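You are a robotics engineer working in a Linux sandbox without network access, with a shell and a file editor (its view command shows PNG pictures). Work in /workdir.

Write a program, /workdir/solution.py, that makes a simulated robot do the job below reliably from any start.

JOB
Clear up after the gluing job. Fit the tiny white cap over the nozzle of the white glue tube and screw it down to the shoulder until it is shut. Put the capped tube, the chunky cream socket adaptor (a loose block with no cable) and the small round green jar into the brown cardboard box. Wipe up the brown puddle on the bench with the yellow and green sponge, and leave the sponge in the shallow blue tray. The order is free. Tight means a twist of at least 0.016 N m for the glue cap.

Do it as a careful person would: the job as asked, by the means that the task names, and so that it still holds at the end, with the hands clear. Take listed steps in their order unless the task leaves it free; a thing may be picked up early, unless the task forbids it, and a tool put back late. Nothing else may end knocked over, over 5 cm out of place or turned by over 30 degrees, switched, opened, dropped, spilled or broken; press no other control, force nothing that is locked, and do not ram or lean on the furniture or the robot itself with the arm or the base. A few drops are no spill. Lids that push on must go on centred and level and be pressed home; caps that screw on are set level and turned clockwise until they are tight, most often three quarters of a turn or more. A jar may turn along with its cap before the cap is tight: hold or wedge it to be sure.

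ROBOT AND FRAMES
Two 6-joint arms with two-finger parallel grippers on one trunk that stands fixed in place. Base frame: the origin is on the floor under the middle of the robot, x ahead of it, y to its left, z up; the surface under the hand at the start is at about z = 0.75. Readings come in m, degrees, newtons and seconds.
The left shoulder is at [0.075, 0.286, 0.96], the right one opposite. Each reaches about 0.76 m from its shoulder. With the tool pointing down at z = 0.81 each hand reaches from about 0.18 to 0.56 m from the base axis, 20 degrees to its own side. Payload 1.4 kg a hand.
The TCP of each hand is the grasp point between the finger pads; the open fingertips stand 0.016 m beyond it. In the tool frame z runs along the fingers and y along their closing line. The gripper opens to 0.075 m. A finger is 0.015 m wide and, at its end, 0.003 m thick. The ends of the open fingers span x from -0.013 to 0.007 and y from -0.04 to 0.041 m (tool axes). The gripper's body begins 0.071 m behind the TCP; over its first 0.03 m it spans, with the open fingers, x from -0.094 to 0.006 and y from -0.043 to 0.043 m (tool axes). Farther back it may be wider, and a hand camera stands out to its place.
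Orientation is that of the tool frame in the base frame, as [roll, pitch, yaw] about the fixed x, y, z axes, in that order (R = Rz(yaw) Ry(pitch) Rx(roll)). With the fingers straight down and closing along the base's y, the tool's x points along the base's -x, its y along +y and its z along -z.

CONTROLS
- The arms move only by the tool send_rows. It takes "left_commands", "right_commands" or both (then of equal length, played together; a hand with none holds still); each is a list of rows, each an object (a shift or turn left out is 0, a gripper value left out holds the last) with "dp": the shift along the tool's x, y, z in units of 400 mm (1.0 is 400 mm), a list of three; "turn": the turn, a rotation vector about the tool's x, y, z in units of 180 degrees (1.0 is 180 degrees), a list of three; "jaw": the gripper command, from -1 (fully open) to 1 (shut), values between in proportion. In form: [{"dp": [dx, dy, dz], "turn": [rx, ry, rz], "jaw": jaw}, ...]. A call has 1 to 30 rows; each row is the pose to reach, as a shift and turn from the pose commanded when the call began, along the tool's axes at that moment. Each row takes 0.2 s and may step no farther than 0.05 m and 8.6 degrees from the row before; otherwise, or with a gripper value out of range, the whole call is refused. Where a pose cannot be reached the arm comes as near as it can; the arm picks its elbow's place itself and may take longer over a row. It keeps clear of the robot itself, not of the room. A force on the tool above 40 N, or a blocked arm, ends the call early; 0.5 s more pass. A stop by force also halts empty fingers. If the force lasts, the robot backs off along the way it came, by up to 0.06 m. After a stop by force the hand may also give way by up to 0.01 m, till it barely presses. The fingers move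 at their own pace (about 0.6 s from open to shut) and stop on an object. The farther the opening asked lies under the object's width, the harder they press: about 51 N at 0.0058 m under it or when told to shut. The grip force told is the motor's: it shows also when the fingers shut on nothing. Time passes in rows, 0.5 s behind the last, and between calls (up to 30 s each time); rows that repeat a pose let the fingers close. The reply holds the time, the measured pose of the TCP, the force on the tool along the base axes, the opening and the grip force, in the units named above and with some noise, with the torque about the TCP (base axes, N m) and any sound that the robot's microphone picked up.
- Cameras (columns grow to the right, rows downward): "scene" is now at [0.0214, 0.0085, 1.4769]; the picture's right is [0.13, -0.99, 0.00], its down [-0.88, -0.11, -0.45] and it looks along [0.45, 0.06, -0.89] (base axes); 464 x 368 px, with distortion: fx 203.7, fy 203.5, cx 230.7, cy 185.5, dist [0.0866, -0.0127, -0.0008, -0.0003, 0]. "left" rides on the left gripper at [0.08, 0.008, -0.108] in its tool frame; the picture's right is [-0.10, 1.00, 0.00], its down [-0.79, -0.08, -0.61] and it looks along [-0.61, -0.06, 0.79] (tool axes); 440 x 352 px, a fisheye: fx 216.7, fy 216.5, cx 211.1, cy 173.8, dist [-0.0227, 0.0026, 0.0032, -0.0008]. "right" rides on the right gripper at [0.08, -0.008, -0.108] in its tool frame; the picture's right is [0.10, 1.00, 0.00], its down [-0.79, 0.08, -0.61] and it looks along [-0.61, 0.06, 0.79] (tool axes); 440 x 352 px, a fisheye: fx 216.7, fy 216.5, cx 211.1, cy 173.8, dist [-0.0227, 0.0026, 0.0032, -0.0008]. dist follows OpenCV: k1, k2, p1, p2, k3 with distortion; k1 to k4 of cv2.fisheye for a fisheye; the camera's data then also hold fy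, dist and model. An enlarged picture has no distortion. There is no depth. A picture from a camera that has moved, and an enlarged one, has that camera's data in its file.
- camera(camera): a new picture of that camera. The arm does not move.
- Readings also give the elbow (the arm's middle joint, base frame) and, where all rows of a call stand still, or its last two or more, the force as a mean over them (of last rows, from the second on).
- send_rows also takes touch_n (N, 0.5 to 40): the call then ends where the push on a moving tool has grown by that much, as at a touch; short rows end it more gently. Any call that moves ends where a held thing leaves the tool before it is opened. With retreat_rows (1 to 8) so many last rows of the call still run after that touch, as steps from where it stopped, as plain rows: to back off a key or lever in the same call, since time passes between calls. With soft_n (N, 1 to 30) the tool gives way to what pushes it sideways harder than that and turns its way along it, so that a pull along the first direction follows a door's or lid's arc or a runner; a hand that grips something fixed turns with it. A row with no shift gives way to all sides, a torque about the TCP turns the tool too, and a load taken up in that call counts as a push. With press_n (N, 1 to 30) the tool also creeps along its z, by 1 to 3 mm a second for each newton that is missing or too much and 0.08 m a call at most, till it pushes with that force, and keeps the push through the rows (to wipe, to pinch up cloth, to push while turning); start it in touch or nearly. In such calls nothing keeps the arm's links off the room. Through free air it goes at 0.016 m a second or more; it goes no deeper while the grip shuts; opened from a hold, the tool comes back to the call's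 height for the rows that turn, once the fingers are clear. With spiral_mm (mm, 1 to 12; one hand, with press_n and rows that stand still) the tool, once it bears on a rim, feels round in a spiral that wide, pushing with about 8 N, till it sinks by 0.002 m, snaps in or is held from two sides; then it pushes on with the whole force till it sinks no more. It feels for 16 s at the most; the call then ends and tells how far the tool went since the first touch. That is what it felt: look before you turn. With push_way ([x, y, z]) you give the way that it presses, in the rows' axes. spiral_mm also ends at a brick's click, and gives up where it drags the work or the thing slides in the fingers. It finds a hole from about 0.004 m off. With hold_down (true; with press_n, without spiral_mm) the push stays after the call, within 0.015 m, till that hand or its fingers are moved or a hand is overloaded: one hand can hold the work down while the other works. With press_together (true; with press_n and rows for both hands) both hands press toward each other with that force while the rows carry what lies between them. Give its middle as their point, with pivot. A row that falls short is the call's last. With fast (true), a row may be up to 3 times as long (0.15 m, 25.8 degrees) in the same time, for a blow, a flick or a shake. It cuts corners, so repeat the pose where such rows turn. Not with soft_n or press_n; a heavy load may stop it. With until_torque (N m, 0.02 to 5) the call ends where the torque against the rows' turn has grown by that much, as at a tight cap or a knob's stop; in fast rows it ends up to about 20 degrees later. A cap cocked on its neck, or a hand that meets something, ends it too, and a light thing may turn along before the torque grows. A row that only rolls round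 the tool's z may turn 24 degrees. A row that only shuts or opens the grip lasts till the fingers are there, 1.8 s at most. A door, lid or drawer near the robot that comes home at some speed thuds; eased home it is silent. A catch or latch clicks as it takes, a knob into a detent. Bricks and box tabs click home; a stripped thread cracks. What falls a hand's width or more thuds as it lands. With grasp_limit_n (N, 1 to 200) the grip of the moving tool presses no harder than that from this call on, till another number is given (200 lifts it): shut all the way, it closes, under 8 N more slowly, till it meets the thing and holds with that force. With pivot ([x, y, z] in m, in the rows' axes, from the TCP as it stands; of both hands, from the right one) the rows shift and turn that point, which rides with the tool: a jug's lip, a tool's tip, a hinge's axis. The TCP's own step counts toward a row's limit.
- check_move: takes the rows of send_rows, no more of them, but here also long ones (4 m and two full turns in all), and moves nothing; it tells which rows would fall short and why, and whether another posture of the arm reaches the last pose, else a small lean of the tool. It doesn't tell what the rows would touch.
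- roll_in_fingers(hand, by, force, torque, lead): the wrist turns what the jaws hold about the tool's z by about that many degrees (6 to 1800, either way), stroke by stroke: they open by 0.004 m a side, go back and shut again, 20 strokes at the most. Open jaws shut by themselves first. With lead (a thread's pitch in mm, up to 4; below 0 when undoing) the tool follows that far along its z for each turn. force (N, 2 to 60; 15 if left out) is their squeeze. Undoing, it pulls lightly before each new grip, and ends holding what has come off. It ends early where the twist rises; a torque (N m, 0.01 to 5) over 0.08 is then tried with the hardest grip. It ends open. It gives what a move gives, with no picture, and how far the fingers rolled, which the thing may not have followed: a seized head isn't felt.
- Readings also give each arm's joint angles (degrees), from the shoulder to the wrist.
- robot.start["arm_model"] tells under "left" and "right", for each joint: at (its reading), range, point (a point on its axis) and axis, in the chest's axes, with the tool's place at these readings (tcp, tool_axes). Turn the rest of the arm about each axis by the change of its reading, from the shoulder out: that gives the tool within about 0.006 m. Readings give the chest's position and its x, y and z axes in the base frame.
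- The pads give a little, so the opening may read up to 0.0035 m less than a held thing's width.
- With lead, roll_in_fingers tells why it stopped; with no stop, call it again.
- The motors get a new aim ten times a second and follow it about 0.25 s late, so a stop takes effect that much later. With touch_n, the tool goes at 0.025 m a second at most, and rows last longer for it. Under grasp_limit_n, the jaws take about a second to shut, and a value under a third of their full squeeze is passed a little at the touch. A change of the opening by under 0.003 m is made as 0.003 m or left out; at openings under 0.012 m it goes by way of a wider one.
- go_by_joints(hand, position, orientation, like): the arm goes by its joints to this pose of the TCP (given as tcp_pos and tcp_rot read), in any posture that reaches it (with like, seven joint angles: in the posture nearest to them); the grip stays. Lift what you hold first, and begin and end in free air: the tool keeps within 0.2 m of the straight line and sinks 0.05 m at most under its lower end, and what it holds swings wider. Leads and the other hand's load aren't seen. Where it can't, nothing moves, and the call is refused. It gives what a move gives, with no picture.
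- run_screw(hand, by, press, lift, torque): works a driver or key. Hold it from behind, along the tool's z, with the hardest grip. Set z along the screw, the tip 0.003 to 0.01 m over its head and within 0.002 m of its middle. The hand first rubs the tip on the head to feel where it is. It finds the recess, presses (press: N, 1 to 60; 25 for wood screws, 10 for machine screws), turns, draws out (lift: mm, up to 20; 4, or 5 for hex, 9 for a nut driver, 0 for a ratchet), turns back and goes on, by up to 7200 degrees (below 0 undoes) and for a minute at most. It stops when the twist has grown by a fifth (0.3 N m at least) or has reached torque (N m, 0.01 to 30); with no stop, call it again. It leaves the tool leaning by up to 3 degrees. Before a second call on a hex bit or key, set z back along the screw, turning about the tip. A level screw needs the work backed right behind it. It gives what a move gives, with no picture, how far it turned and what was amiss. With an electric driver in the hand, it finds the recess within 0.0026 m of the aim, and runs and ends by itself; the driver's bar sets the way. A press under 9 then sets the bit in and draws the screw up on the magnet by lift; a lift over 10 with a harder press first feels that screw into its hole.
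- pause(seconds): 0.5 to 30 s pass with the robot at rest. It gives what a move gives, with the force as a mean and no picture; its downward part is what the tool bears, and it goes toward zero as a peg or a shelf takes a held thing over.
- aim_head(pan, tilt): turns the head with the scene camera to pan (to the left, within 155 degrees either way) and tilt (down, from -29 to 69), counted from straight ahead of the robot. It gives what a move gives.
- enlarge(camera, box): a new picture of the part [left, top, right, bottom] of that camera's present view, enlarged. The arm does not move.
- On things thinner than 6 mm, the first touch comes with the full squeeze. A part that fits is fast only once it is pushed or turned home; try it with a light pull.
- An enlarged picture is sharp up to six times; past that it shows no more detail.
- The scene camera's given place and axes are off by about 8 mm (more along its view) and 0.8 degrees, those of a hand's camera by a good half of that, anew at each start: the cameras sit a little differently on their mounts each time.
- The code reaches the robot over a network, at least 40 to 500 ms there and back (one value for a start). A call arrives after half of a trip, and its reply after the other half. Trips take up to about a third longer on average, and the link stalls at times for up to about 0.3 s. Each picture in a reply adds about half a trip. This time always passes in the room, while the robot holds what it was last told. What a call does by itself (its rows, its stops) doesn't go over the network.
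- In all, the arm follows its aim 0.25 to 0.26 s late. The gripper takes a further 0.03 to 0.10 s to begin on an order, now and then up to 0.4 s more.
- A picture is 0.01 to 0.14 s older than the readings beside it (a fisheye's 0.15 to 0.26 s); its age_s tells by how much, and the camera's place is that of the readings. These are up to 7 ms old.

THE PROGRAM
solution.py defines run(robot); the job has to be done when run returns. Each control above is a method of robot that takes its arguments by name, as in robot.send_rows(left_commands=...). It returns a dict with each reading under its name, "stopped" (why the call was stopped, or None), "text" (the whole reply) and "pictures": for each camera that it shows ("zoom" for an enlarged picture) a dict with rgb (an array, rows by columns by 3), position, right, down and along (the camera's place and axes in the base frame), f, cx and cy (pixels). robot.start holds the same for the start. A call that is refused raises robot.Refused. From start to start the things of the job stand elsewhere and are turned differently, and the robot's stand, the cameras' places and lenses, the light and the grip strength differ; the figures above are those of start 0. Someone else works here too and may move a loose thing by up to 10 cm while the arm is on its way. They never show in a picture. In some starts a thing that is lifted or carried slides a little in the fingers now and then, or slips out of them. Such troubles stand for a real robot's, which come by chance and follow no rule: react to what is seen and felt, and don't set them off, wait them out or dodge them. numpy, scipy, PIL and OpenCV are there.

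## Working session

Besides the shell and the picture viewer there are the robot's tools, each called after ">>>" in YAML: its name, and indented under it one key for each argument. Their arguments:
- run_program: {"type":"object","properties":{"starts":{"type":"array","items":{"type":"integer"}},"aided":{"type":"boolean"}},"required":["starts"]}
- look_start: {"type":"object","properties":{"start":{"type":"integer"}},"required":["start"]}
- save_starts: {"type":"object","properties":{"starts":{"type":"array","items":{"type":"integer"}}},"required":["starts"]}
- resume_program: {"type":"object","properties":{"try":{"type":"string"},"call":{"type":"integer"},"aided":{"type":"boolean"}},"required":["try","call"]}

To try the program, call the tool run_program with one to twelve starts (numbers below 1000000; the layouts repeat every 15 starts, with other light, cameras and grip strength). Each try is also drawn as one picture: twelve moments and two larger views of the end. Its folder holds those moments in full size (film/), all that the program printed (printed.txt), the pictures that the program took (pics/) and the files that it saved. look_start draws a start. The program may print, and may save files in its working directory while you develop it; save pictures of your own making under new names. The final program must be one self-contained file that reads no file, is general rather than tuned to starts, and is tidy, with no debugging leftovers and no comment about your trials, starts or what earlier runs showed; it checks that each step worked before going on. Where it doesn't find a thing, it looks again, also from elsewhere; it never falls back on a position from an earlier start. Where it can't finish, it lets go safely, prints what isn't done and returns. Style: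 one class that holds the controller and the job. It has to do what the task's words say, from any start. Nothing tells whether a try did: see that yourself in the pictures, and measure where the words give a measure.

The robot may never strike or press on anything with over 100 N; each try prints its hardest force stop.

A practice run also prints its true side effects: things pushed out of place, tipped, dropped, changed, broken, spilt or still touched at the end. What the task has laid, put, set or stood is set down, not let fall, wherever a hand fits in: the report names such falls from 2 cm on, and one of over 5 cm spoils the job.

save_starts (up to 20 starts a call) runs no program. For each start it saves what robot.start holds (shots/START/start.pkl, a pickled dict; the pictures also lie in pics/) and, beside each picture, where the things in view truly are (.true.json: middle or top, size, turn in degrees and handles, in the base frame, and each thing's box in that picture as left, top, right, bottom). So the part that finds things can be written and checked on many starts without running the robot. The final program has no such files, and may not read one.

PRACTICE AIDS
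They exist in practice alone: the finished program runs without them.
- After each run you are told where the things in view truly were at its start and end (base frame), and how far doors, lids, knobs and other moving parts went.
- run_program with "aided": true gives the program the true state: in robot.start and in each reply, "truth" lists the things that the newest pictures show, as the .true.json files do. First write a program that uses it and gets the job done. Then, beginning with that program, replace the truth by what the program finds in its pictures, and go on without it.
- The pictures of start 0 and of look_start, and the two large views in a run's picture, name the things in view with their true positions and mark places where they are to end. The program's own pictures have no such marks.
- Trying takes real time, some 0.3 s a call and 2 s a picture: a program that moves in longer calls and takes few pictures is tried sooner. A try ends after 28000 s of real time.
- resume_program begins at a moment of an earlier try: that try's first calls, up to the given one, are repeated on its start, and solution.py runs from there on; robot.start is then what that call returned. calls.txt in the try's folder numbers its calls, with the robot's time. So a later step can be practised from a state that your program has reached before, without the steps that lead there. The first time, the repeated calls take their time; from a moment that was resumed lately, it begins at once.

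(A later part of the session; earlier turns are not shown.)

```bash
cd /workdir/dev; ls; wc -l p*.py dev.py; cat mk.sh; cat e13.py
```

```text
base.py
data.py
dev.py
e1.py
e10.py
e11.py
e12.py
e13.py
e2.py
e3.py
e4.py
e5.py
e6.py
e7.py
e8.py
e9.py
geo.py
kin.py
lib.py
mk.sh
mos.py
old
old2
p0_head.py
p1_core.py
p2_fing.py
p3_move.py
p4_plan.py
p5_hand.py
p6_wipe.py
p7_cap.py
p8_run.py
t1.py
t2.py
t3.py
x_common.py
x_mate.py
  396 p0_head.py
  189 p1_core.py
  130 p2_fing.py
   72 p3_move.py
   89 p4_plan.py
  128 p5_hand.py
   37 p6_wipe.py
  135 p7_cap.py
   47 p8_run.py
   90 dev.py
 1313 total
#!/bin/bash
cd /workdir/dev; cat p[0-8]_*.py dev.py "$@" > ../solution.py; python3 -m py_compile ../solution.py
def run(robot):
    Dev(robot).run()
```

```bash
cd /workdir/dev; cat p0_head.py
```

```text
"""Clears a repair bench after a gluing job: caps the glue tube, boxes three things and wipes up a puddle.

Poses are (position, rotation matrix) pairs. The head camera's top view of the bench defines the working frame.
The arms' own readings are some degrees off, so each hand is located in that frame by matching what its camera
sees of the bench against the top view.
"""
from types import SimpleNamespace

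import cv2
import numpy as np
from scipy import ndimage, optimize
from scipy.spatial.transform import Rotation

HANDS = ('left', 'right')
CARGO = ('tube', 'adaptor', 'jar')
BENCH = 0.75
AREA = (0.20, 0.72, -0.58, 0.56)
PIXEL = 0.0008
REACH = 0.6
UP = np.array([0.0, 0.0, 1.0])
DOWN = np.diag([-1.0, 1.0, -1.0])
PARK = {'left': (np.array([0.22, 0.47, 1.0]), DOWN), 'right': (np.array([0.22, -0.50, 1.0]), DOWN)}
FULL_OPENING = 0.075
TIP = 0.016
JOINT_LAG = np.radians([0.2, 0.68, 0.32, 0.25, 0.34, 0.3])
JOINT_SAG = np.radians([0.0, -0.1, -0.04, 0.0, 0.0, 0.0])
# How far off the joints' zeros, the place and turn of the working frame and the turn of a hand's camera may be.
DOUBT = np.r_[np.radians([1, 1, 1.5, 3, 3, 3]), 0.012, 0.012, 0.008, np.radians([0.8] * 3 + [0.6] * 3)]
SIZE = {'tube': (0.114, 0.039, 0.026), 'cap': (0.012, 0.012, 0.019), 'adaptor': (0.084, 0.054, 0.038),
        'jar': (0.046, 0.046, 0.026), 'sponge': (0.09, 0.06, 0.032), 'tray': (0.11, 0.08, 0.018), 'box': (0.2, 0.17, 0.06)}
# Log colours against the bench's white (red less green, green less blue, brightness), and how far each may stray.
COLOURS = {'green': ((-0.65, 0.8, -0.5), (0.33, 0.38, 0.7)), 'moss': ((-0.48, 0.31, -0.95), (0.24, 0.2, 0.6)),
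           'blue': ((-0.46, -0.36, -0.7), (0.33, 0.22, 1.1)), 'azure': ((-0.8, -0.4, -0.6), (0.45, 0.22, 0.7)),
           'card': ((0.19, 0.34, -0.75), (0.11, 0.17, 0.9)), 'cream': ((0.035, 0.14, -0.3), (0.06, 0.08, 0.8)),
           'tan': ((0.14, 0.36, -0.45), (0.1, 0.17, 0.6)),
           'brown': ((0.38, 0.68, -1.0), (0.22, 0.36, 0.7))}
# Each thing's coloured parts, in millimetres: middle along and across, length, width (0: round), foot and top.
PARTS = {'jar': [('green', 0, 0, 45, 0, 15, 25)], 'sponge': [('moss', 0, 0, 92, 62, 29, 31)],
         'tray': [('blue', 0, 0, 109, 79, 0, 18)], 'box': [('card', 0, 0, 200, 170, 0, 60)],
         'tube': [('azure', -51, 0, 9, 38, 2.5, 2.5), ('print', -13.5, 0, 19, 21, 15.5, 15.5)],
         'adaptor': [('cream', 0, 0, 82, 52, 2, 36), ('tan', 7, 0, 4, 52, 36, 38)]}
LEAST_MATCH = {'jar': 0.4, 'sponge': 0.5, 'tray': 0.4, 'box': 0.35, 'tube': 0.38, 'adaptor': 0.4, 'cap': 0.6}
# The fingertips' height over a thing's foot, the opening on the way in, the squeeze and the range of widths in the hold.
GRIPS = {'sponge': (0.011, 0.075, 8, 0.02, 0.064), 'jar': (0.006, 0.07, 15, 0.039, 0.049),
         'adaptor': (0.008, 0.075, 18, 0.045, 0.057), 'tube': (0.002, 0.06, 20, 0.022, 0.036),
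         'cap': (0.0075, 0.025, 15, 0.003, 0.012)}
STATION = np.array([0.38, -0.13, 0.855])
TUBE_RIM, TUBE_AXIS = np.array([0.03, 0.0, 0.013]), np.array([0.99, 0.0, 0.14])
NECK_TOP = 0.0094
CAP_SUNK = 0.0048
RIM_IN_HAND = 0.0345
TIGHT_TWIST = 0.035
SHOULDER = [('rim', -1, 0, 12.8, -175, -15), ('rim', -1, 0, 12.8, 5, 165)]
NOZZLE_ABOVE = SHOULDER + [('rim', 1, 5.9, 4.4, -70, 70), ('rim', -1, 9.4, 4.4, -80, 80), ('wall', 1, 12, 1.15, 22, 0.75)]
NOZZLE_BELOW = [('rim', 0, 0, 13, -80, 80), ('rim', 0, 9.4, 4.4, -80, 80), ('wall', 0, 16, 1.0, 22.5, 0.72),
                ('rim', 0, 23.1, 0.7, -50, 50), ('wall', 0, -8, 13.4, -1, 13)]
CAP_STANDING = [('rim', -1, 4.2, 5.65, -140, 140), ('rim', -1, 19, 2.0, -180, 158), ('rim', 1, 7.1, 2.5, -80, 80),
                ('wall', 1, 8, 2.5, 17, 2.1)]
CAP_HELD = [('rim', 0, 0, 5.65, -75, 75), ('rim', 0, 23.8, 2.0, -180, 158)]
CAP_SIDE = [('wall', 0, 0.5, 5.65, 8.5, 5.65), ('rim', 0, 9, 5.65, -80, 80), ('rim', 0, 0, 5.65, -80, 80)]
CAP_MOUTH = [('rim', 1, 0, 4.45, -180, -10), ('rim', 1, 0, 4.45, 0, 170), ('wall', 0, 0.5, 5.65, 8.5, 5.65),
             ('rim', 0, 9, 5.65, -80, 80)]


def unit(v):
    v = np.asarray(v, float)
    return v / np.linalg.norm(v, axis=-1, keepdims=True)


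def rotation(vector):
    return Rotation.from_rotvec(np.reshape(vector, (-1, 3))).as_matrix().reshape(np.shape(vector) + (3,))


def rotvec(matrix):
    return Rotation.from_matrix(np.reshape(matrix, (-1, 3, 3))).as_rotvec().reshape(np.shape(matrix)[:-1])


def turn(axis, degrees):
    return rotation(unit(axis) * np.radians(degrees)[..., None])


def heading(degrees):
    return turn(UP, degrees)[..., 0]


def frame(z, x):
    """The rotation with this z axis whose x axis lies nearest to x."""
    z = unit(z)
    x = unit(np.asarray(x, float) - z * np.dot(x, z))
    return np.array([x, np.cross(z, x), z]).T


def make_view(picture):
    axes = np.array([picture['right'], picture['down'], picture['along']]).T
    lens = np.array([[picture['f'], 0, picture['cx']], [0, picture.get('fy', picture['f']), picture['cy']], [0, 0, 1.0]])
    return SimpleNamespace(rgb=picture['rgb'], pos=np.array(picture['position'], float), lens=lens,
                           rot=Rotation.from_matrix(axes).as_matrix(), model=picture.get('model'),
                           dist=np.array(picture.get('dist', np.zeros(4)), float))


def placed(view, pos, rot):
    return SimpleNamespace(**{**vars(view), 'pos': pos, 'rot': rot})


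def project(view, points):
    points = np.asarray(points, float)
    local = (points.reshape(-1, 3) - view.pos) @ view.rot
    k = view.dist
    if view.model == 'fisheye':
        r = np.hypot(local[:, 0], local[:, 1]) + 1e-12
        t = np.arctan2(r, local[:, 2])
        xy = local[:, :2] * (t * np.polyval([k[3], k[2], k[1], k[0], 1], t * t) / r)[:, None]
    else:
        xy = local[:, :2] / np.maximum(local[:, 2:], 1e-6)
        if view.model:
            r2 = np.minimum((xy ** 2).sum(1), 4)
            xy = xy * np.polyval([k[1], k[0], 1], r2)[:, None]
    return (xy * np.diag(view.lens)[:2] + view.lens[:2, 2]).reshape(points.shape[:-1] + (2,))


def rays(view, pixels):
    pixels = np.asarray(pixels, float)
    undistort = cv2.fisheye.undistortPoints if view.model == 'fisheye' else cv2.undistortPoints
    flat = undistort(np.ascontiguousarray(pixels.reshape(-1, 1, 2)), view.lens, view.dist).reshape(-1, 2)
    return unit(np.c_[flat, np.ones(len(flat))] @ view.rot.T).reshape(pixels.shape[:-1] + (3,))


def on_plane(view, pixels, height):
    ray = rays(view, pixels)
    return view.pos + ray * (height - view.pos[2]) / ray[..., 2:]


def plan_points(pixels, area=AREA, pixel=PIXEL, height=BENCH):
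    pixels = np.asarray(pixels, float)
    return np.stack([area[1] - pixels[..., 1] * pixel, area[3] - pixels[..., 0] * pixel,
                     np.full(pixels.shape[:-1], height)], -1)


def plan_pixels(points, area=AREA, pixel=PIXEL):
    points = np.asarray(points, float)
    return np.stack([area[3] - points[..., 1], area[1] - points[..., 0]], -1) / pixel


def top_view(view, area=AREA, pixel=PIXEL, height=BENCH, image=None):
    """The picture (or an image made from it) laid onto a level plane, and the mask of the part that it covers."""
    rows, cols = round((area[1] - area[0]) / pixel), round((area[3] - area[2]) / pixel)
    grid = np.stack(np.meshgrid(np.arange(cols), np.arange(rows)), -1)
    uv = project(view, plan_points(grid, area, pixel, height)).astype(np.float32)
    seen = (uv > 1).all(-1) & (uv < np.array(view.rgb.shape[1::-1]) - 2).all(-1)
    uv[~seen] = -9
    return cv2.remap(view.rgb if image is None else image, uv[..., 0], uv[..., 1], cv2.INTER_CUBIC), seen


def gray(rgb):
    return cv2.cvtColor(rgb, cv2.COLOR_RGB2GRAY)


def sample(image, pixels):
    """The image's values at these pixels (any array shape, last axis u and v)."""
    flat = np.float32(pixels).reshape(-1, pixels.shape[-2], 2)
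    values = cv2.remap(image, flat[..., 0], flat[..., 1], cv2.INTER_LINEAR, borderMode=cv2.BORDER_REPLICATE)
    return values.reshape(pixels.shape[:-1] + image.shape[2:])


def search(score, start, spread, rounds=14, count=300):
    """Maximises a score, which takes one parameter set per row, by narrowing a cloud of guesses."""
    random = np.random.default_rng(0)
    mean, cover = np.array(start, float), np.diag(np.square(spread))
    best, top = mean, -np.inf
    for _ in range(rounds):
        guesses = mean + random.standard_normal((count, len(mean))) @ np.linalg.cholesky(cover).T
        guesses[0], guesses[1] = best, mean
        values = score(guesses)
        order = np.argsort(-values)[:count // 10]
        best, top = guesses[order[0]], values[order[0]]
        mean = guesses[order].mean(0)
        cover = 0.3 * cover + 0.7 * np.cov(guesses[order].T)
    return best, float(top)


def log_gray(view, blur):
    return cv2.GaussianBlur(np.log(np.float32(gray(view.rgb)) + 8), (0, 0), blur)


def contrast(view, image, points, outward, gap):
    """How much higher the image is just outside each edge point than just inside it."""
    return sample(image, project(view, points + outward * gap)) - sample(image, project(view, points - outward * gap))


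def round_body(view, base, axis, shape, count=16):
    """Edge points, their outward directions and their signs for bodies of revolution, one per row of base and axis.

    A shape lists its edges in millimetres. A rim is (height, radius, from, to), in degrees from the side that faces
    the camera; a wall is (height, radius, height, radius) and gives both sides of the outline. The sign is 1 where
    the outside is the brighter, -1 where it is the darker and 0 where it may be either.
    """
    side = unit(np.cross(axis, view.pos - base))[:, None]
    base, axis = base[:, None], axis[:, None]
    front = np.cross(side, axis)
    points, outward, signs = [], [], []
    for kind, sign, *sizes in shape:
        if kind == 'rim':
            angle = np.radians(np.linspace(sizes[2], sizes[3], count))[:, None]
            radial = np.cos(angle) * front + np.sin(angle) * side
            points.append(base + (sizes[0] * axis + sizes[1] * radial) / 1000)
            across = unit(np.cross(np.cross(axis, radial), points[-1] - view.pos))
            outward.append(across * np.sign((across * radial).sum(-1, keepdims=True)))
        else:
            profile = np.tile(np.linspace(sizes[:2], sizes[2:], count // 2), (2, 1)) / 1000
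            outward.append(np.repeat([1, -1], count // 2)[:, None] * side)
            points.append(base + profile[:, :1] * axis + profile[:, 1:] * outward[-1])
        signs += [sign] * count
    return np.concatenate(points, 1), np.concatenate(outward, 1), np.array(signs)


def edge_match(view, image, points, outward, signs, gap, scale=0.12):
    step = np.tanh(contrast(view, image, points, outward, gap) / scale)
    return np.where(signs, signs * step, np.abs(step) * 1.3 - 0.3).mean(-1)


def fit_round(view, shape, base, axis, spread, tilt, gaps=(0.001, 0.0003), scale=0.12):
    """Lays a body of revolution onto the picture, near a guess. Returns its base, its axis and the match, up to 1.

    The spread is the guess's uncertainty along the base axes, or a matrix whose rows are its main directions.
    """
    reach = spread if np.ndim(spread) == 2 else np.diag(np.broadcast_to(spread, 3))
    lean = frame(axis, view.rot[:, 0])[:, :2].T * np.radians(np.broadcast_to(tilt, 2))[:, None]
    change, width, count = np.zeros(5), 1.0, 1500

    def score(changes):
        edges = round_body(view, base + changes[:, :3] @ reach, unit(axis + changes[:, 3:] @ lean), shape)
        return edge_match(view, image, *edges, gap, scale) - 0.004 * (changes ** 2).sum(1)

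    for gap in gaps:
        image = log_gray(view, 0.5 * gap * view.lens[0, 0] / np.linalg.norm(view.pos - base))
        narrow = np.minimum(width / np.maximum(np.linalg.norm(reach, axis=1), 1e-9), 1)
        change, quality = search(score, change, np.r_[narrow, [1.0 if width == 1 else 0.5] * 2], 10, count)
        width, count = gap, 300
    return base + change[:3] @ reach, unit(axis + change[3:] @ lean), quality


def overhead(image, pos):
    """A top view of the bench, made from pictures taken at one place, as the picture of a camera there."""
    focal, middle = (pos[2] - BENCH) / PIXEL, plan_pixels(pos)
    return SimpleNamespace(rgb=image, pos=pos, rot=frame(-UP, (0, -1, 0)), model=None, dist=np.zeros(4),
                           lens=np.array([[focal, 0, middle[0]], [0, focal, middle[1]], [0, 0, 1]]))


def tones(view):
    image = np.log(np.float32(view.rgb) + 8)
    light = image.mean(-1)
    low, high = np.percentile(light, (75, 95))
    image -= np.median(image[(light >= low) & (light <= high)], 0)
    return np.dstack([image[..., 0] - image[..., 1], image[..., 1] - image[..., 2], image.mean(-1)])


def likeness(view, colour):
    """How like this colour each pixel is, from 0 to 1."""
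    known = vars(view).setdefault('likeness', {})
    if colour == 'print' and colour not in known:
        strokes = cv2.morphologyEx(tones(view)[..., 2], cv2.MORPH_BLACKHAT, np.ones((7, 7)))
        known[colour] = cv2.morphologyEx(np.clip(strokes * 3 - 0.6, 0, 1), cv2.MORPH_CLOSE, np.ones((9, 9)))
    if colour not in known:
        middle, stray = np.float32(COLOURS[colour])
        known[colour] = 1 / (1 + (((cv2.GaussianBlur(tones(view), (0, 0), 0.7) - middle) / stray) ** 2).sum(-1) ** 3)
    return known[colour]


def blurred(view, image, pos, size):
    return cv2.GaussianBlur(image, (0, 0), size * view.lens[0, 0] / ((pos - view.pos) @ view.rot[:, 2]))


def outline(part):
    """Points round a part's top, in its thing's frame, and their outward directions."""
    x, y, length, width, _, top = np.array(part[1:]) / 1000
    if not width:
        outward = heading(np.arange(0, 360, 10))
        return (x, y, top) + outward * length / 2, outward
    count = round(20 * length / (length + width))
    outward = np.repeat(heading(np.arange(0, 360, 90)), [20 - count, count] * 2, 0)
    along = np.concatenate([np.linspace(-0.85, 0.85, n + 2)[1:-1] * (n + 1) / n for n in [20 - count, count] * 2])
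    return (x, y, top) + (outward + along[:, None] * np.cross(UP, outward)) * (length / 2, width / 2, 0), outward


def fit_thing(view, name, pos, yaw, spread=0.008):
    """Lays a thing's coloured parts onto the picture, near a guess. Returns it, with the match (up to 1)."""
    parts = [(*outline(part), (part[6] - part[5]) / 1000, min(part[3], part[4] or part[3]) / 2000) for part in PARTS[name]]

    def score(changes):
        total, rot = 1.0, np.swapaxes(turn(UP, yaw + changes[:, 2]), 1, 2)
        for (points, outward, height, half), image in zip(parts, images):
            points = pos + changes[:, None, :3] * (1, 1, 0) + (1 + changes[:, None, 3:]) * points @ rot
            outward = outward @ rot
            points[..., 2] -= height * (((view.pos - points) * outward).sum(-1) > 0)
            inside, outside = points - outward * min(gap, half), points + outward * gap
            step = sample(image, project(view, inside)) - sample(image, project(view, outside))
            total = total * (np.maximum(step.mean(-1), 0) + 0.02)
        return total ** (1 / len(parts)) - 20 * changes[:, 3] ** 2

    change, reach = np.zeros(4), np.array([spread, spread, 12, 0.01])
    for gap, count in ((0.006, 600), (0.002, 200)):
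        images = [blurred(view, likeness(view, part[0]), pos, min(gap, sizes[3]) / 2) for part, sizes in zip(PARTS[name], parts)]
        change, match = search(score, change, reach, 8, count)
        reach = np.minimum(reach, (0.003, 0.003, 4, 1))
    return SimpleNamespace(pos=pos + change[:3] * (1, 1, 0), yaw=yaw + change[2], match=match)


def scan(view, name, height=BENCH, count=3):
    """Rough places and turns at which the picture looks like a thing, anywhere on the bench."""
    pixel, yaws, total = 0.003, np.arange(0, 360 if len(PARTS[name]) > 1 else 180, 10), 1.0
    half = int(np.hypot(*SIZE[name][:2]) / 2 / pixel) + 6
    grid = np.stack(np.meshgrid(*[np.arange(half, -half - 1, -1) * pixel] * 2, [0], indexing='ij'), -1)[:, :, 0]
    for colour, *sizes in PARTS[name]:
        x, y, length, width, *levels = np.array(sizes) / 1000
        image, scores = cv2.GaussianBlur(likeness(view, colour), (0, 0), 1.5), []
        layer = np.minimum(*[top_view(view, pixel=pixel, height=height + level, image=image)[0] for level in levels])
        for yaw in yaws:
            beyond = (np.abs((grid @ turn(UP, yaw))[..., :2] - (x, y)) - (length / 2, (width or length) / 2)).max(-1)
            inside = np.clip(0.5 - beyond / pixel, 0, 1)
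            around = (beyond < 0.012) * (1 - inside)
            scores.append(cv2.filter2D(layer, -1, np.float32(inside / inside.sum() - around / around.sum())))
        total = total * (np.maximum(scores, 0) + 0.02)
    best, found = total.max(0), []
    for _ in range(count):
        row, col = np.unravel_index(best.argmax(), best.shape)
        found.append((plan_points((col, row), pixel=pixel, height=height), float(yaws[total[:, row, col].argmax()])))
        cv2.circle(best, (int(col), int(row)), 10, -1.0, -1)
    return found


def locate(view, name, height=BENCH):
    """The best sight of a thing anywhere in the picture, or None."""
    best = max((fit_thing(view, name, *guess) for guess in scan(view, name, height)), key=lambda thing: thing.match)
    return best if best.match > LEAST_MATCH[name] else None


def carried(pos, yaw, local_pos, local_rot):
    """A pose that is given in a thing's frame, in the working frame. Takes one or many of each."""
    rot = turn(UP, yaw)
    return pos + (rot @ local_pos[..., None])[..., 0], rot @ local_rot


def footprint(name):
    """Points round a thing's foot, in its own frame."""
    length, width = np.multiply(SIZE[name][:2], 1000)
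    points = outline((None, 0, 0, length, width * (length != width), 0, 0))[0][::2]
    return points if length == width else np.r_[points, corners(name, SimpleNamespace(pos=np.zeros(3), yaw=0.0))[::2]]


def corners(name, thing):
    signs = np.array([(x, y, z) for x in (-0.5, 0.5) for y in (-0.5, 0.5) for z in (0, 1)])
    return thing.pos + (signs * SIZE[name]) @ turn(UP, thing.yaw).T


def bare_bench(plan):
    """The mask of the largest pale and colourless patch of the top view."""
    pale = np.uint8((np.abs(tones(plan) - (0, 0, -0.1)) < (0.1, 0.14, 0.45)).all(-1))
    pale[:round((AREA[1] - REACH) / PIXEL)] = 0
    _, labels, stats, _ = cv2.connectedComponentsWithStats(cv2.medianBlur(pale, 11), connectivity=4)
    bare = labels == 1 + stats[1:, cv2.CC_STAT_AREA].argmax()
    _, labels, stats, _ = cv2.connectedComponentsWithStats(np.uint8(~bare))
    return np.uint8(bare | (stats[labels, cv2.CC_STAT_AREA] * PIXEL ** 2 < 0.0005))


def specks(plan, mask, count):
    """Places of small colourless marks on the bench; its brown stains cancel out."""
    shade = cv2.GaussianBlur(tones(plan) @ np.float32((1.2, 1.2, 1)), (0, 0), 0.8)
    level = np.uint8(np.clip(170 + 100 * shade, 0, 255))
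    relief = np.float32(level) - cv2.medianBlur(level, 31)
    strength = cv2.GaussianBlur(np.maximum(relief, 0), (0, 0), 5) * cv2.GaussianBlur(np.maximum(-relief, 0), (0, 0), 5) * mask
    found = []
    for _ in range(count):
        row, col = np.unravel_index(strength.argmax(), strength.shape)
        found.append(plan_points((col, row)))
        cv2.circle(strength, (int(col), int(row)), 20, 0.0, -1)
    return found


def hand_points(opening):
    """Points on the outside of a hand, in its tool frame."""
    points = [(x, side * (opening / 2 + thick), z) for side in (1, -1)
              for z, thick, span in ((0.015, 0.003, (-0.004, 0.007)), (0.0, 0.006, (-0.013, 0.005)),
                                     (-0.02, 0.009, (-0.03, 0.0)), (-0.045, 0.012, (-0.055, -0.008))) for x in span]
    points += [(x, y, z) for x in (-0.094, -0.044, 0.006) for y in (-0.046, 0, 0.046) for z in (-0.071, -0.11)]
    points += [(x, y, z) for x, z in ((0.07, -0.098), (0.1, -0.125), (-0.044, -0.2)) for y in (-0.025, 0.025)]
    return np.array(points)


def block_distance(points, name, thing):
    """Distances from the block that a thing takes up, or from the walls of the box and the tray."""
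    size = np.array(SIZE[name])
    beyond = np.abs((points - thing.pos - UP * size[2] / 2) @ turn(UP, thing.yaw)) - size / 2
    if name in ('box', 'tray'):
        inside = beyond[..., :2].max(-1, keepdims=True)
        beyond[..., :2] = np.where(inside < 0, [1, 0] * (-inside - 0.004), beyond[..., :2])
    return np.linalg.norm(np.maximum(beyond, 0), axis=-1) + np.minimum(beyond.max(-1), 0)
```

```bash
cd /workdir/dev; cat p1_core.py p2_fing.py p3_move.py
```

```text
class Job:
    def __init__(self, robot):
        self.robot = robot
        self.state = dict(robot.start)
        self.command = {hand: self.reading(hand) for hand in HANDS}
        self.jaw = {hand: -1.0 for hand in HANDS}
        self.offset = {hand: (np.zeros(3), np.eye(3)) for hand in HANDS}
        self.arm = {hand: self.arm_model(hand) for hand in HANDS}
        self.eye = {hand: make_view(robot.start['pictures'][hand]) for hand in HANDS}
        self.mount = {}
        for hand, view in self.eye.items():
            pos, rot = self.reading(hand)
            self.mount[hand] = (rot.T @ (view.pos - pos), rot.T @ view.rot)
        self.sift = cv2.SIFT_create(contrastThreshold=0.01)
        self.sightings = {hand: [] for hand in HANDS}
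        self.head = None
        self.things = {}
        self.packed = {}
        self.tight = False
        self.turned = 0.0
        self.load = {hand: None for hand in HANDS}

    # ---- arms

    def call(self, control, **arguments):
        reply = getattr(self.robot, control)(**arguments)
        self.state.update(reply)
        return reply

    def reading(self, hand):
        rot = Rotation.from_euler('xyz', self.state[hand + '_tcp_rot'], degrees=True).as_matrix()
        return np.array(self.state[hand + '_tcp_pos'], float), rot

    def pose(self, hand):
        """Where the tool is in the working frame."""
        (pos, rot), (shift, twist) = self.reading(hand), self.offset[hand]
        return pos + shift, rot @ twist

    def as_read(self, hand, pos, rot):
        shift, twist = self.offset[hand]
        return np.asarray(pos, float) - shift, rot @ twist.T

    def width(self, hand):
        return self.state[hand + '_width']

    def arm_model(self, hand):
        model, chest = self.state['arm_model'][hand], np.array(self.state['chest position'])
        at, limits, points, axes = (np.delete(np.array(model[key]), 2, 0) for key in ('at', 'range', 'point', 'axis'))
        limits[2, 0] = 27.0
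        return SimpleNamespace(at=np.radians(at), limits=np.radians(limits), points=points + chest, axes=unit(axes),
                               pos=model['tcp'] + chest,
                               rot=Rotation.from_matrix(np.array(model['tool_axes']).T).as_matrix())

    def forward(self, hand, angles):
        """The tool's position and rotation, and each joint's point and axis, for one or many sets of angles."""
        arm, points, axes = self.arm[hand], [], []
        steps = rotation((angles - arm.at)[..., None] * arm.axes)
        rot, shift = np.broadcast_to(np.eye(3), angles.shape[:-1] + (3, 3)), 0.0
        for joint, (point, axis) in enumerate(zip(arm.points, arm.axes)):
            points.append(rot @ point + shift)
            axes.append(rot @ axis)
            rot = rot @ steps[..., joint, :, :]
            shift = points[-1] - rot @ point
        return rot @ arm.pos + shift, rot @ arm.rot, np.stack(points, -2), np.stack(axes, -2)

    def inverse(self, hand, pos, rot, angles):
        """Joint angles, near the given ones, at which the tool reads so, and whether they get there."""
        for _ in range(25):
            at, now, points, axes = self.forward(hand, angles)
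            error = np.concatenate([pos - at, 0.2 * rotvec(rot @ np.swapaxes(now, -1, -2))], -1)
            reached = np.linalg.norm(error, axis=-1) < 5e-5
            if reached.all():
                break
            effect = np.concatenate([np.cross(axes, at[..., None, :] - points), 0.2 * axes], -1)
            step = np.linalg.solve(effect @ np.swapaxes(effect, -1, -2) + 1e-5 * np.eye(6), effect @ error[..., None])[..., 0]
            step *= 0.5 / np.maximum(np.abs(step).max(-1, keepdims=True), 0.5)
            angles = np.clip(angles + step, *self.arm[hand].limits.T)
        return angles, reached

    def solve(self, hand, pos, rot):
        """Joint angles for one or many working-frame poses, and whether each is within reach."""
        pos, rot = self.as_read(hand, pos, rot)
        out = pos - 0.2 * rot[..., 2] - 0.044 * rot[..., 0] - self.arm[hand].points[0]
        bearing = np.arctan2(out[..., 1], out[..., 0])
        roll = (bearing - np.arctan2(rot[..., 1, 1], rot[..., 0, 1]) + 1.5 * np.pi) % (2 * np.pi) - np.pi
        seed = np.radians([0, 45, 80, 45, 90, 0]) + np.zeros(bearing.shape + (6,))
        mirror = self.arm[hand].axes[0, 2]
        seed[..., 0], seed[..., 5] = mirror * bearing, mirror * np.clip(roll, -2, 2)
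        return self.inverse(hand, pos, rot, seed)

    def angles(self, hand):
        """The joint angles at which the arm's model gives the tool's reading."""
        return self.inverse(hand, *self.reading(hand), np.radians(np.delete(self.state[hand + '_joint angles'], 2)))[0]

    def flaws(self, hand, angles):
        """How the tool's place and turn change with each of the errors in DOUBT."""
        pos, rot, points, axes = self.forward(hand, angles)
        none, each = np.zeros((3, 3)), np.eye(3)
        return np.block([[np.cross(axes, pos - points).T, each, none, none], [axes.T, none, each, rot]])

    def expect(self, hand, angles):
        """Sets the hand's offset to what its sightings so far foretell at these joint angles."""
        effects, seen = [np.diag(1 / DOUBT)], [np.zeros(len(DOUBT))]
        for then, error in self.sightings[hand]:
            weight = np.repeat([500, 170], 3) / (0.3 + np.linalg.norm(angles - then))
            effects.append(self.flaws(hand, then) * weight[:, None])
            seen.append(error * weight)
        error = self.flaws(hand, angles) @ np.linalg.lstsq(np.concatenate(effects), np.concatenate(seen), rcond=None)[0]
        self.offset[hand] = error[:3], rotation(error[3:] @ self.forward(hand, angles)[1])

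    def play(self, hand, path, **options):
        """Sends a hand along a list of (position, rotation, jaw), given as readings. Tells whether a torque ended it."""
        for first in range(0, len(path), 30):
            (origin, axes), part = self.command[hand], path[first:first + 30]
            rows = [dict(dp=(axes.T @ (pos - origin) / 0.4).tolist(), turn=(rotvec(axes.T @ rot) / np.pi).tolist(),
                         jaw=float(jaw)) for pos, rot, jaw in part]
            reply = self.call('send_rows', **{hand + '_commands': rows}, **options)
            short = 'out of reach' in reply['text'] and 'row %d:' % len(rows) in reply['text']
            self.command[hand] = self.reading(hand) if reply['stopped'] or short else part[-1][:2]
            self.jaw[hand] = part[-1][2]
            if reply['stopped'] and 'until_torque' in options and 'torque' in reply['stopped']:
                return True
            if reply['stopped']:
                raise RuntimeError('the %s hand stopped: %s' % (hand, reply['stopped']))
        return False

    # ---- cameras

    def zoom(self, camera, box):
        return make_view(self.call('enlarge', camera=camera, box=[int(round(v)) for v in box])['pictures']['zoom'])

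    def head_zoom(self, points):
        """An enlarged head picture that holds these points."""
        uv = project(self.head, points)
        middle, half = (uv.min(0) + uv.max(0)) / 2, max(np.ptp(uv, axis=0).max() / 2, 38)
        size = np.array(self.head.rgb.shape[1::-1])
        return self.zoom('scene', np.r_[np.maximum(middle - half, 0), np.minimum(middle + half, size)])

    def hand_view(self, hand, target, half):
        """An enlarged picture of a hand's camera round a point, placed in the working frame."""
        whole = placed(self.eye[hand], *self.camera_pose(hand))
        size = np.array(whole.rgb.shape[1::-1])
        middle = np.clip(project(whole, target), half, size - half)
        return placed(self.zoom(hand, np.r_[middle - half, middle + half]), *self.camera_pose(hand))

    def camera_pose(self, hand):
        (pos, rot), (place, axes) = self.pose(hand), self.mount[hand]
        return pos + rot @ place, rot @ axes

    def register(self, hand, view):
        """Corrects the hand's pose, and the view's with it, by the bench marks that the view shows."""
        image, seen = top_view(view)
        if seen.sum() < 5000:
            return False
        keys, descriptors = self.sift.detectAndCompute(gray(image), cv2.erode(np.uint8(seen), np.ones((7, 7))))
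        if len(keys) < 20:
            return False
        points = plan_points([key.pt for key in keys])
        near = np.flatnonzero(((self.landmarks > points.min(0) - 0.04) & (self.landmarks < points.max(0) + 0.04)).all(1))
        pairs = cv2.BFMatcher().knnMatch(descriptors, self.descriptors[near], k=2)
        pairs = np.array([(p[0].queryIdx, near[p[0].trainIdx]) for p in pairs
                          if len(p) == 2 and p[0].distance < 0.85 * p[1].distance]).reshape(-1, 2).astype(int)
        points, marks = points[pairs[:, 0]], self.landmarks[pairs[:, 1]]
        close = np.linalg.norm(points - marks, axis=1) < 0.06
        if close.sum() < 20:
            return False
        points, marks = points[close], marks[close]
        agree = cv2.findHomography(points[:, :2], marks[:, :2], cv2.RANSAC, 0.0009)[1].ravel() > 0
        if agree.sum() < 20:
            return False
        local, marks = (points[agree] - view.pos) @ view.rot, marks[agree]

        def misfit(change):
            ray = local @ (cv2.Rodrigues(change[3:])[0] @ view.rot).T
            pos = view.pos + change[:3]
            hit = pos + ray * (BENCH - pos[2]) / ray[:, 2:]
            return np.r_[(hit - marks)[:, :2].ravel() / 0.0004, change[:3] / 0.01, change[3:] / 0.05]

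        change = optimize.least_squares(misfit, np.zeros(6), loss='soft_l1', x_scale=0.01).x
        if np.linalg.norm(change[:3]) > 0.055 or np.linalg.norm(change[3:]) > 0.2 or np.median(np.abs(misfit(change))) > 1.5:
            return False
        view.pos, view.rot = view.pos + change[:3], cv2.Rodrigues(change[3:])[0] @ view.rot
        (place, axes), (pos, rot) = self.mount[hand], self.reading(hand)
        tool = view.rot @ axes.T
        self.offset[hand] = (view.pos - tool @ place - pos, rot.T @ tool)
        self.sightings[hand].append((self.angles(hand), np.r_[self.offset[hand][0], rotvec(tool @ rot.T)]))
        self.matched = int(agree.sum())
        return True

    def fit_fingers(self, hand, view):
        """The shift of the hand's camera, in tool axes, that lays the fingertips' outline onto the picture."""
        points, outward = [], []
        for sign in (1, -1):
            face = np.array([0.0, sign * (self.width(hand) / 2 + 0.0004), TIP])
            for first, last, normal in (((6.5, 0, 0), (-3, 0, 0), (0, -1, 0)),
                                        ((7.1, 0.3, 0), (7.1, 1.0, 0), (1, 0, 0)),
                                        ((7.6, 1.3, 0), (7.6, 2.1, 0), (1, 0, 0)),
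                                        ((6.8, 3.15, 0), (5.5, 3.8, 0), (0.45, 0.9, 0))):
                points.append(face + np.linspace(first, last, 8) * (0.001, 0.001 * sign, 0.001))
                outward += [np.multiply(normal, (1, sign, 1))] * 8
        points, outward = np.concatenate(points), np.array(outward)
        view, shift = placed(view, *self.mount[hand]), np.zeros(3)
        for gap, spread, count in ((0.0012, 0.004, 1500), (0.0004, 0.0007, 300)):
            image = log_gray(view, gap * 2000)
            shift, quality = search(lambda s: np.tanh(contrast(view, image, points - s[:, None], outward, gap) / 0.6).mean(1),
                                    shift, [spread] * 3, count=count)
        return shift, quality

    def survey(self):
        """Parks the arms, makes the top view of the bench and finds the things and the free room in it."""
        for hand in HANDS:
            self.park(hand)
        if self.head is None:
            self.call('aim_head', pan=0, tilt=58)
            self.head = make_view(self.call('camera', camera='scene')['pictures']['scene'])
        image, edges = None, np.linspace(AREA[2], AREA[3], 4)
        for index in (0, 2, 1):
            tile, seen = top_view(self.head_zoom([(x, y, BENCH) for x in (AREA[0] + 0.04, AREA[1]) for y in edges[index:index + 2]]))
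            image = tile if image is None else np.where(seen[..., None], tile, image)
        self.plan = overhead(image, self.head.pos)
        self.find_things()
        bare = bare_bench(self.plan)
        for name, thing in self.things.items():
            cv2.fillConvexPoly(bare, cv2.convexHull(np.int32(project(self.plan, corners(name, thing)))), 0)
        self.room = cv2.distanceTransform(bare, cv2.DIST_L2, 3) * PIXEL
        keys, self.descriptors = self.sift.detectAndCompute(gray(image), bare)
        self.landmarks = plan_points([key.pt for key in keys])
        dark = cv2.morphologyEx(np.uint8(tones(self.plan)[..., 2] < -0.8), cv2.MORPH_OPEN, np.ones((45, 45)))
        dark[round((AREA[1] - 0.5) / PIXEL):] = 0
        dark[np.maximum(likeness(self.plan, 'card'), likeness(self.plan, 'moss')) + likeness(self.plan, 'blue') > 0.3] = 0
        self.to_tall = cv2.distanceTransform(1 - cv2.morphologyEx(dark, cv2.MORPH_OPEN, np.ones((31, 31))), cv2.DIST_L2, 3) * PIXEL
        self.find_cap()
        self.find_puddle(bare)

    def find_things(self):
        old, self.things = self.things, {name: thing for name in PARTS for thing in [locate(self.plan, name)] if thing}
        if 'box' in old and 'box' in self.things:
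            self.things['box'].yaw -= 180 * round((self.things['box'].yaw - old['box'].yaw) / 180)
        tube = self.things.get('tube')
        if tube and 'adaptor' not in self.things and 'adaptor' not in self.packed:
            tube = self.things['tube'] = fit_thing(self.plan, 'tube', self.restacked(tube.pos), tube.yaw)
            self.things['adaptor'] = SimpleNamespace(pos=np.r_[tube.pos[:2], BENCH], yaw=tube.yaw)
        for name in CARGO:
            self.note_packing(name)
        self.place_packed()

    def inside(self, name, container):
        """Whether a thing lies within the walls of the box or the tray."""
        if name not in self.things or container not in self.things:
            return False
        thing, around = self.things[name], self.things[container]
        points = (thing.pos + footprint(name) @ turn(UP, thing.yaw).T - around.pos) @ turn(UP, around.yaw)
        return bool((np.abs(points) < np.array(SIZE[container]) / 2 + 0.002)[:, :2].all())

    def note_packing(self, name):
        thing, box = self.things.get(name), self.things.get('box')
        if self.inside(name, 'box'):
            self.packed[name] = (thing.pos - box.pos) @ turn(UP, box.yaw), thing.yaw - box.yaw
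        elif thing and box and getattr(thing, 'match', 0) > LEAST_MATCH[name] + 0.15:
            self.packed.pop(name, None)

    def restacked(self, pos):
        """Where the head would see the same tube if it lay on the adaptor instead of the bench, or the other way round."""
        height = BENCH + SIZE['adaptor'][2] * (pos[2] < BENCH + 0.01)
        return self.head.pos + (pos - self.head.pos) * (height - self.head.pos[2]) / (pos[2] - self.head.pos[2])

    def place_packed(self):
        box = self.things.get('box')
        for name, (pos, yaw) in self.packed.items() if box else ():
            self.things[name] = SimpleNamespace(pos=box.pos + turn(UP, box.yaw) @ pos, yaw=box.yaw + yaw)

    def find_cap(self):
        fits = [fit_round(self.plan, CAP_STANDING, pos, UP, (0.004, 0.004, 0), 0, (0.0015, 0.0008))
                for pos in specks(self.plan, self.room > 0.006, 14)]
        pos, _, match = max(fits, key=lambda fit: fit[2])
        if match > LEAST_MATCH['cap']:
            self.things['cap'] = SimpleNamespace(pos=pos, yaw=0.0, match=match)

    def find_puddle(self, bare):
        """Notes the points of the brown patches that lie on the bench and are wider than its stains."""
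        wet = np.uint8(likeness(self.plan, 'brown') > 0.5)
        for name, thing in self.things.items():
            cv2.fillConvexPoly(wet, cv2.convexHull(np.int32(project(self.plan, corners(name, thing)))), 0)
        labels, count = ndimage.label(cv2.morphologyEx(wet, cv2.MORPH_OPEN, np.ones((7, 7))))
        self.puddle = np.zeros((0, 3))
        for label in range(1, count + 1):
            patch = np.uint8(labels == label)
            border = cv2.dilate(patch, np.ones((25, 25))) > cv2.dilate(patch, np.ones((13, 13)))
            if bare[border].mean() > 0.6:
                self.puddle = np.r_[self.puddle, plan_points(np.argwhere(patch)[:, ::-1])]

    def look(self, hand, target=None):
        """A picture of the hand's camera, whole or enlarged round a point, by which the hand's pose is corrected."""
        if target is None:
            view = placed(make_view(self.call('camera', camera=hand)['pictures'][hand]), *self.camera_pose(hand))
        else:
            view = self.hand_view(hand, target, 130)
        self.register(hand, view)
        return view

    def calibrate(self, hand):
        """Finds where the hand's camera sits, by the fingertips against a bare part of the bench."""
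        grid = plan_points(np.argwhere(self.room[::25, ::25] > 0.02)[:, ::-1] * 25)
        spots = grid + UP * 0.06
        marks = (np.linalg.norm(grid[:, None, :2] - self.landmarks[:, :2], axis=-1) < 0.07).sum(1)
        behind = np.min([sample(self.room, plan_pixels(grid + (0.035, side, 0))[None])[0] for side in (-0.04, 0.04)], 0)
        cost = self.strain(hand, spots, np.broadcast_to(DOWN, (len(spots), 3, 3)), 0.05) - np.minimum(behind, 0.02) * 100 - np.minimum(marks, 300) / 300
        for _ in range(3):
            spot = spots[cost.argmin()]
            self.travel(hand, spot, DOWN, 0.05)
            self.grip(hand, 0.05)
            shift, match = self.fit_fingers(hand, self.hand_view(hand, self.pose(hand)[0], 75))
            if match > 0.6:
                self.mount[hand] = (self.mount[hand][0] + shift, self.mount[hand][1])
                if self.register(hand, self.hand_view(hand, spot - UP * 0.06, 130)):
                    return
            cost += 3 * (np.linalg.norm(spots - spot, axis=1) < 0.04)
        raise RuntimeError('the %s hand could not be located' % hand)

    # ---- moves

    def spaced(self, start, rows, step):
        """The rows, with more of them between any that lie too far apart."""
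        path, (origin, axes) = [], start
        for pos, rot, jaw in rows:
            spin = rotvec(rot @ axes.T)
            count = int(max(np.linalg.norm(pos - origin) / step, np.degrees(np.linalg.norm(spin)) / 8.4)) + 1
            path += [(origin + (pos - origin) * part, rotation(spin * part) @ axes, jaw) for part in np.arange(1, count + 1) / count]
            origin, axes = pos, rot
        return path

    def led(self, hand, angles, change, deadband):
        """The reading to aim at for this change of the joints, each led by the lag that its friction causes."""
        return self.forward(hand, angles + change + JOINT_LAG * np.clip(change / deadband, -1, 1) + JOINT_SAG)[:2]

    def glide(self, hand, *poses, step=0.03, opening=None, **options):
        """Goes through these working-frame poses in straight lines."""
        jaw = self.jaw[hand] if opening is None else 1 - 2 * opening / FULL_OPENING
        rows, last = [], self.angles(hand)
        for pos, rot, _ in self.spaced(self.reading(hand), [(*self.as_read(hand, *pose), jaw) for pose in poses], step):
            angles, _ = self.inverse(hand, pos, rot, last)
            rows.append((*self.led(hand, last, angles - last, 0.002), jaw))
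            last = angles
        return self.play(hand, self.spaced(self.command[hand], rows, 0.048), **options)

    def trim(self, hand, pos, point=(0, 0, 0), across=0.0006, along=0.0015):
        """Brings a point of the tool to a place with the shoulder and the wrist, which stick less than the elbow."""
        for _ in range(6):
            now, rot = self.pose(hand)
            error = (pos - now) @ rot - point
            if np.linalg.norm(error[:2]) < across and abs(error[2]) < along:
                break
            angles, change = self.angles(hand), np.zeros(6)
            at, _, points, axes = self.forward(hand, angles)
            effect = rot.T @ np.cross(axes, at + rot @ point - points).T
            used, rows = ([3, 4], [0, 1]) if abs(error[2]) < along else ([1, 3, 4], [0, 1, 2])
            change[used] = np.clip(np.linalg.solve(effect[np.ix_(rows, used)], error[rows]), -0.04, 0.04)
            self.play(hand, self.spaced(self.command[hand], [(*self.led(hand, angles, change, 0.001), self.jaw[hand])], 0.048))

    def grip(self, hand, opening, force=None):
        row = (*self.command[hand], 1 - 2 * min(opening / FULL_OPENING, 1))
        self.play(hand, [row] * 3, **({} if force is None else {'grasp_limit_n': force}))

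    def travel(self, hand, pos, rot, opening=None):
        """Goes to a pose along a line in joint space, high enough that hand and load clear what stands on the way."""
        first, last, (shift, twist) = self.angles(hand), self.solve(hand, pos, rot)[0], self.offset[hand]
        parts = np.linspace(0, 1, int(np.abs(last - first).max() / 0.13) + 3)
        way, rots = self.forward(hand, first + (last - first) * parts[:, None])[:2]
        way, rots, body, load = way + shift, rots @ twist, hand_points(FULL_OPENING), self.load[hand]
        if load:
            body = np.r_[body, (footprint(load.name) - load.pos) @ load.rot]
        body = body @ np.swapaxes(rots, 1, 2)
        floor = (self.ground(way[:, None] + body, load and load.name) + 0.02 - body[..., 2]).max()
        way[:, 2] = np.maximum(way[0, 2] + (way[-1, 2] - way[0, 2]) * parts, floor)
        self.glide(hand, *[(way[0], rots[0])] * 2, *zip(way, rots), step=0.04)
        self.expect(hand, last)
        self.glide(hand, (pos, rot), opening=opening)
        self.check_load(hand)

    def park(self, hand):
        """Takes a hand out of the head's view, and lets its aim start afresh from there."""
        pos, rot = PARK[hand]
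        if np.linalg.norm(self.pose(hand)[0] - pos) > 0.04:
            if self.head is None:
                self.glide(hand, (pos, rot), step=0.04)
            else:
                self.travel(hand, pos, rot)
            self.command[hand] = self.reading(hand)
            self.call('go_by_joints', hand=hand, position=self.state[hand + '_tcp_pos'],
                      orientation=self.state[hand + '_tcp_rot'], like=self.state[hand + '_joint angles'])
```

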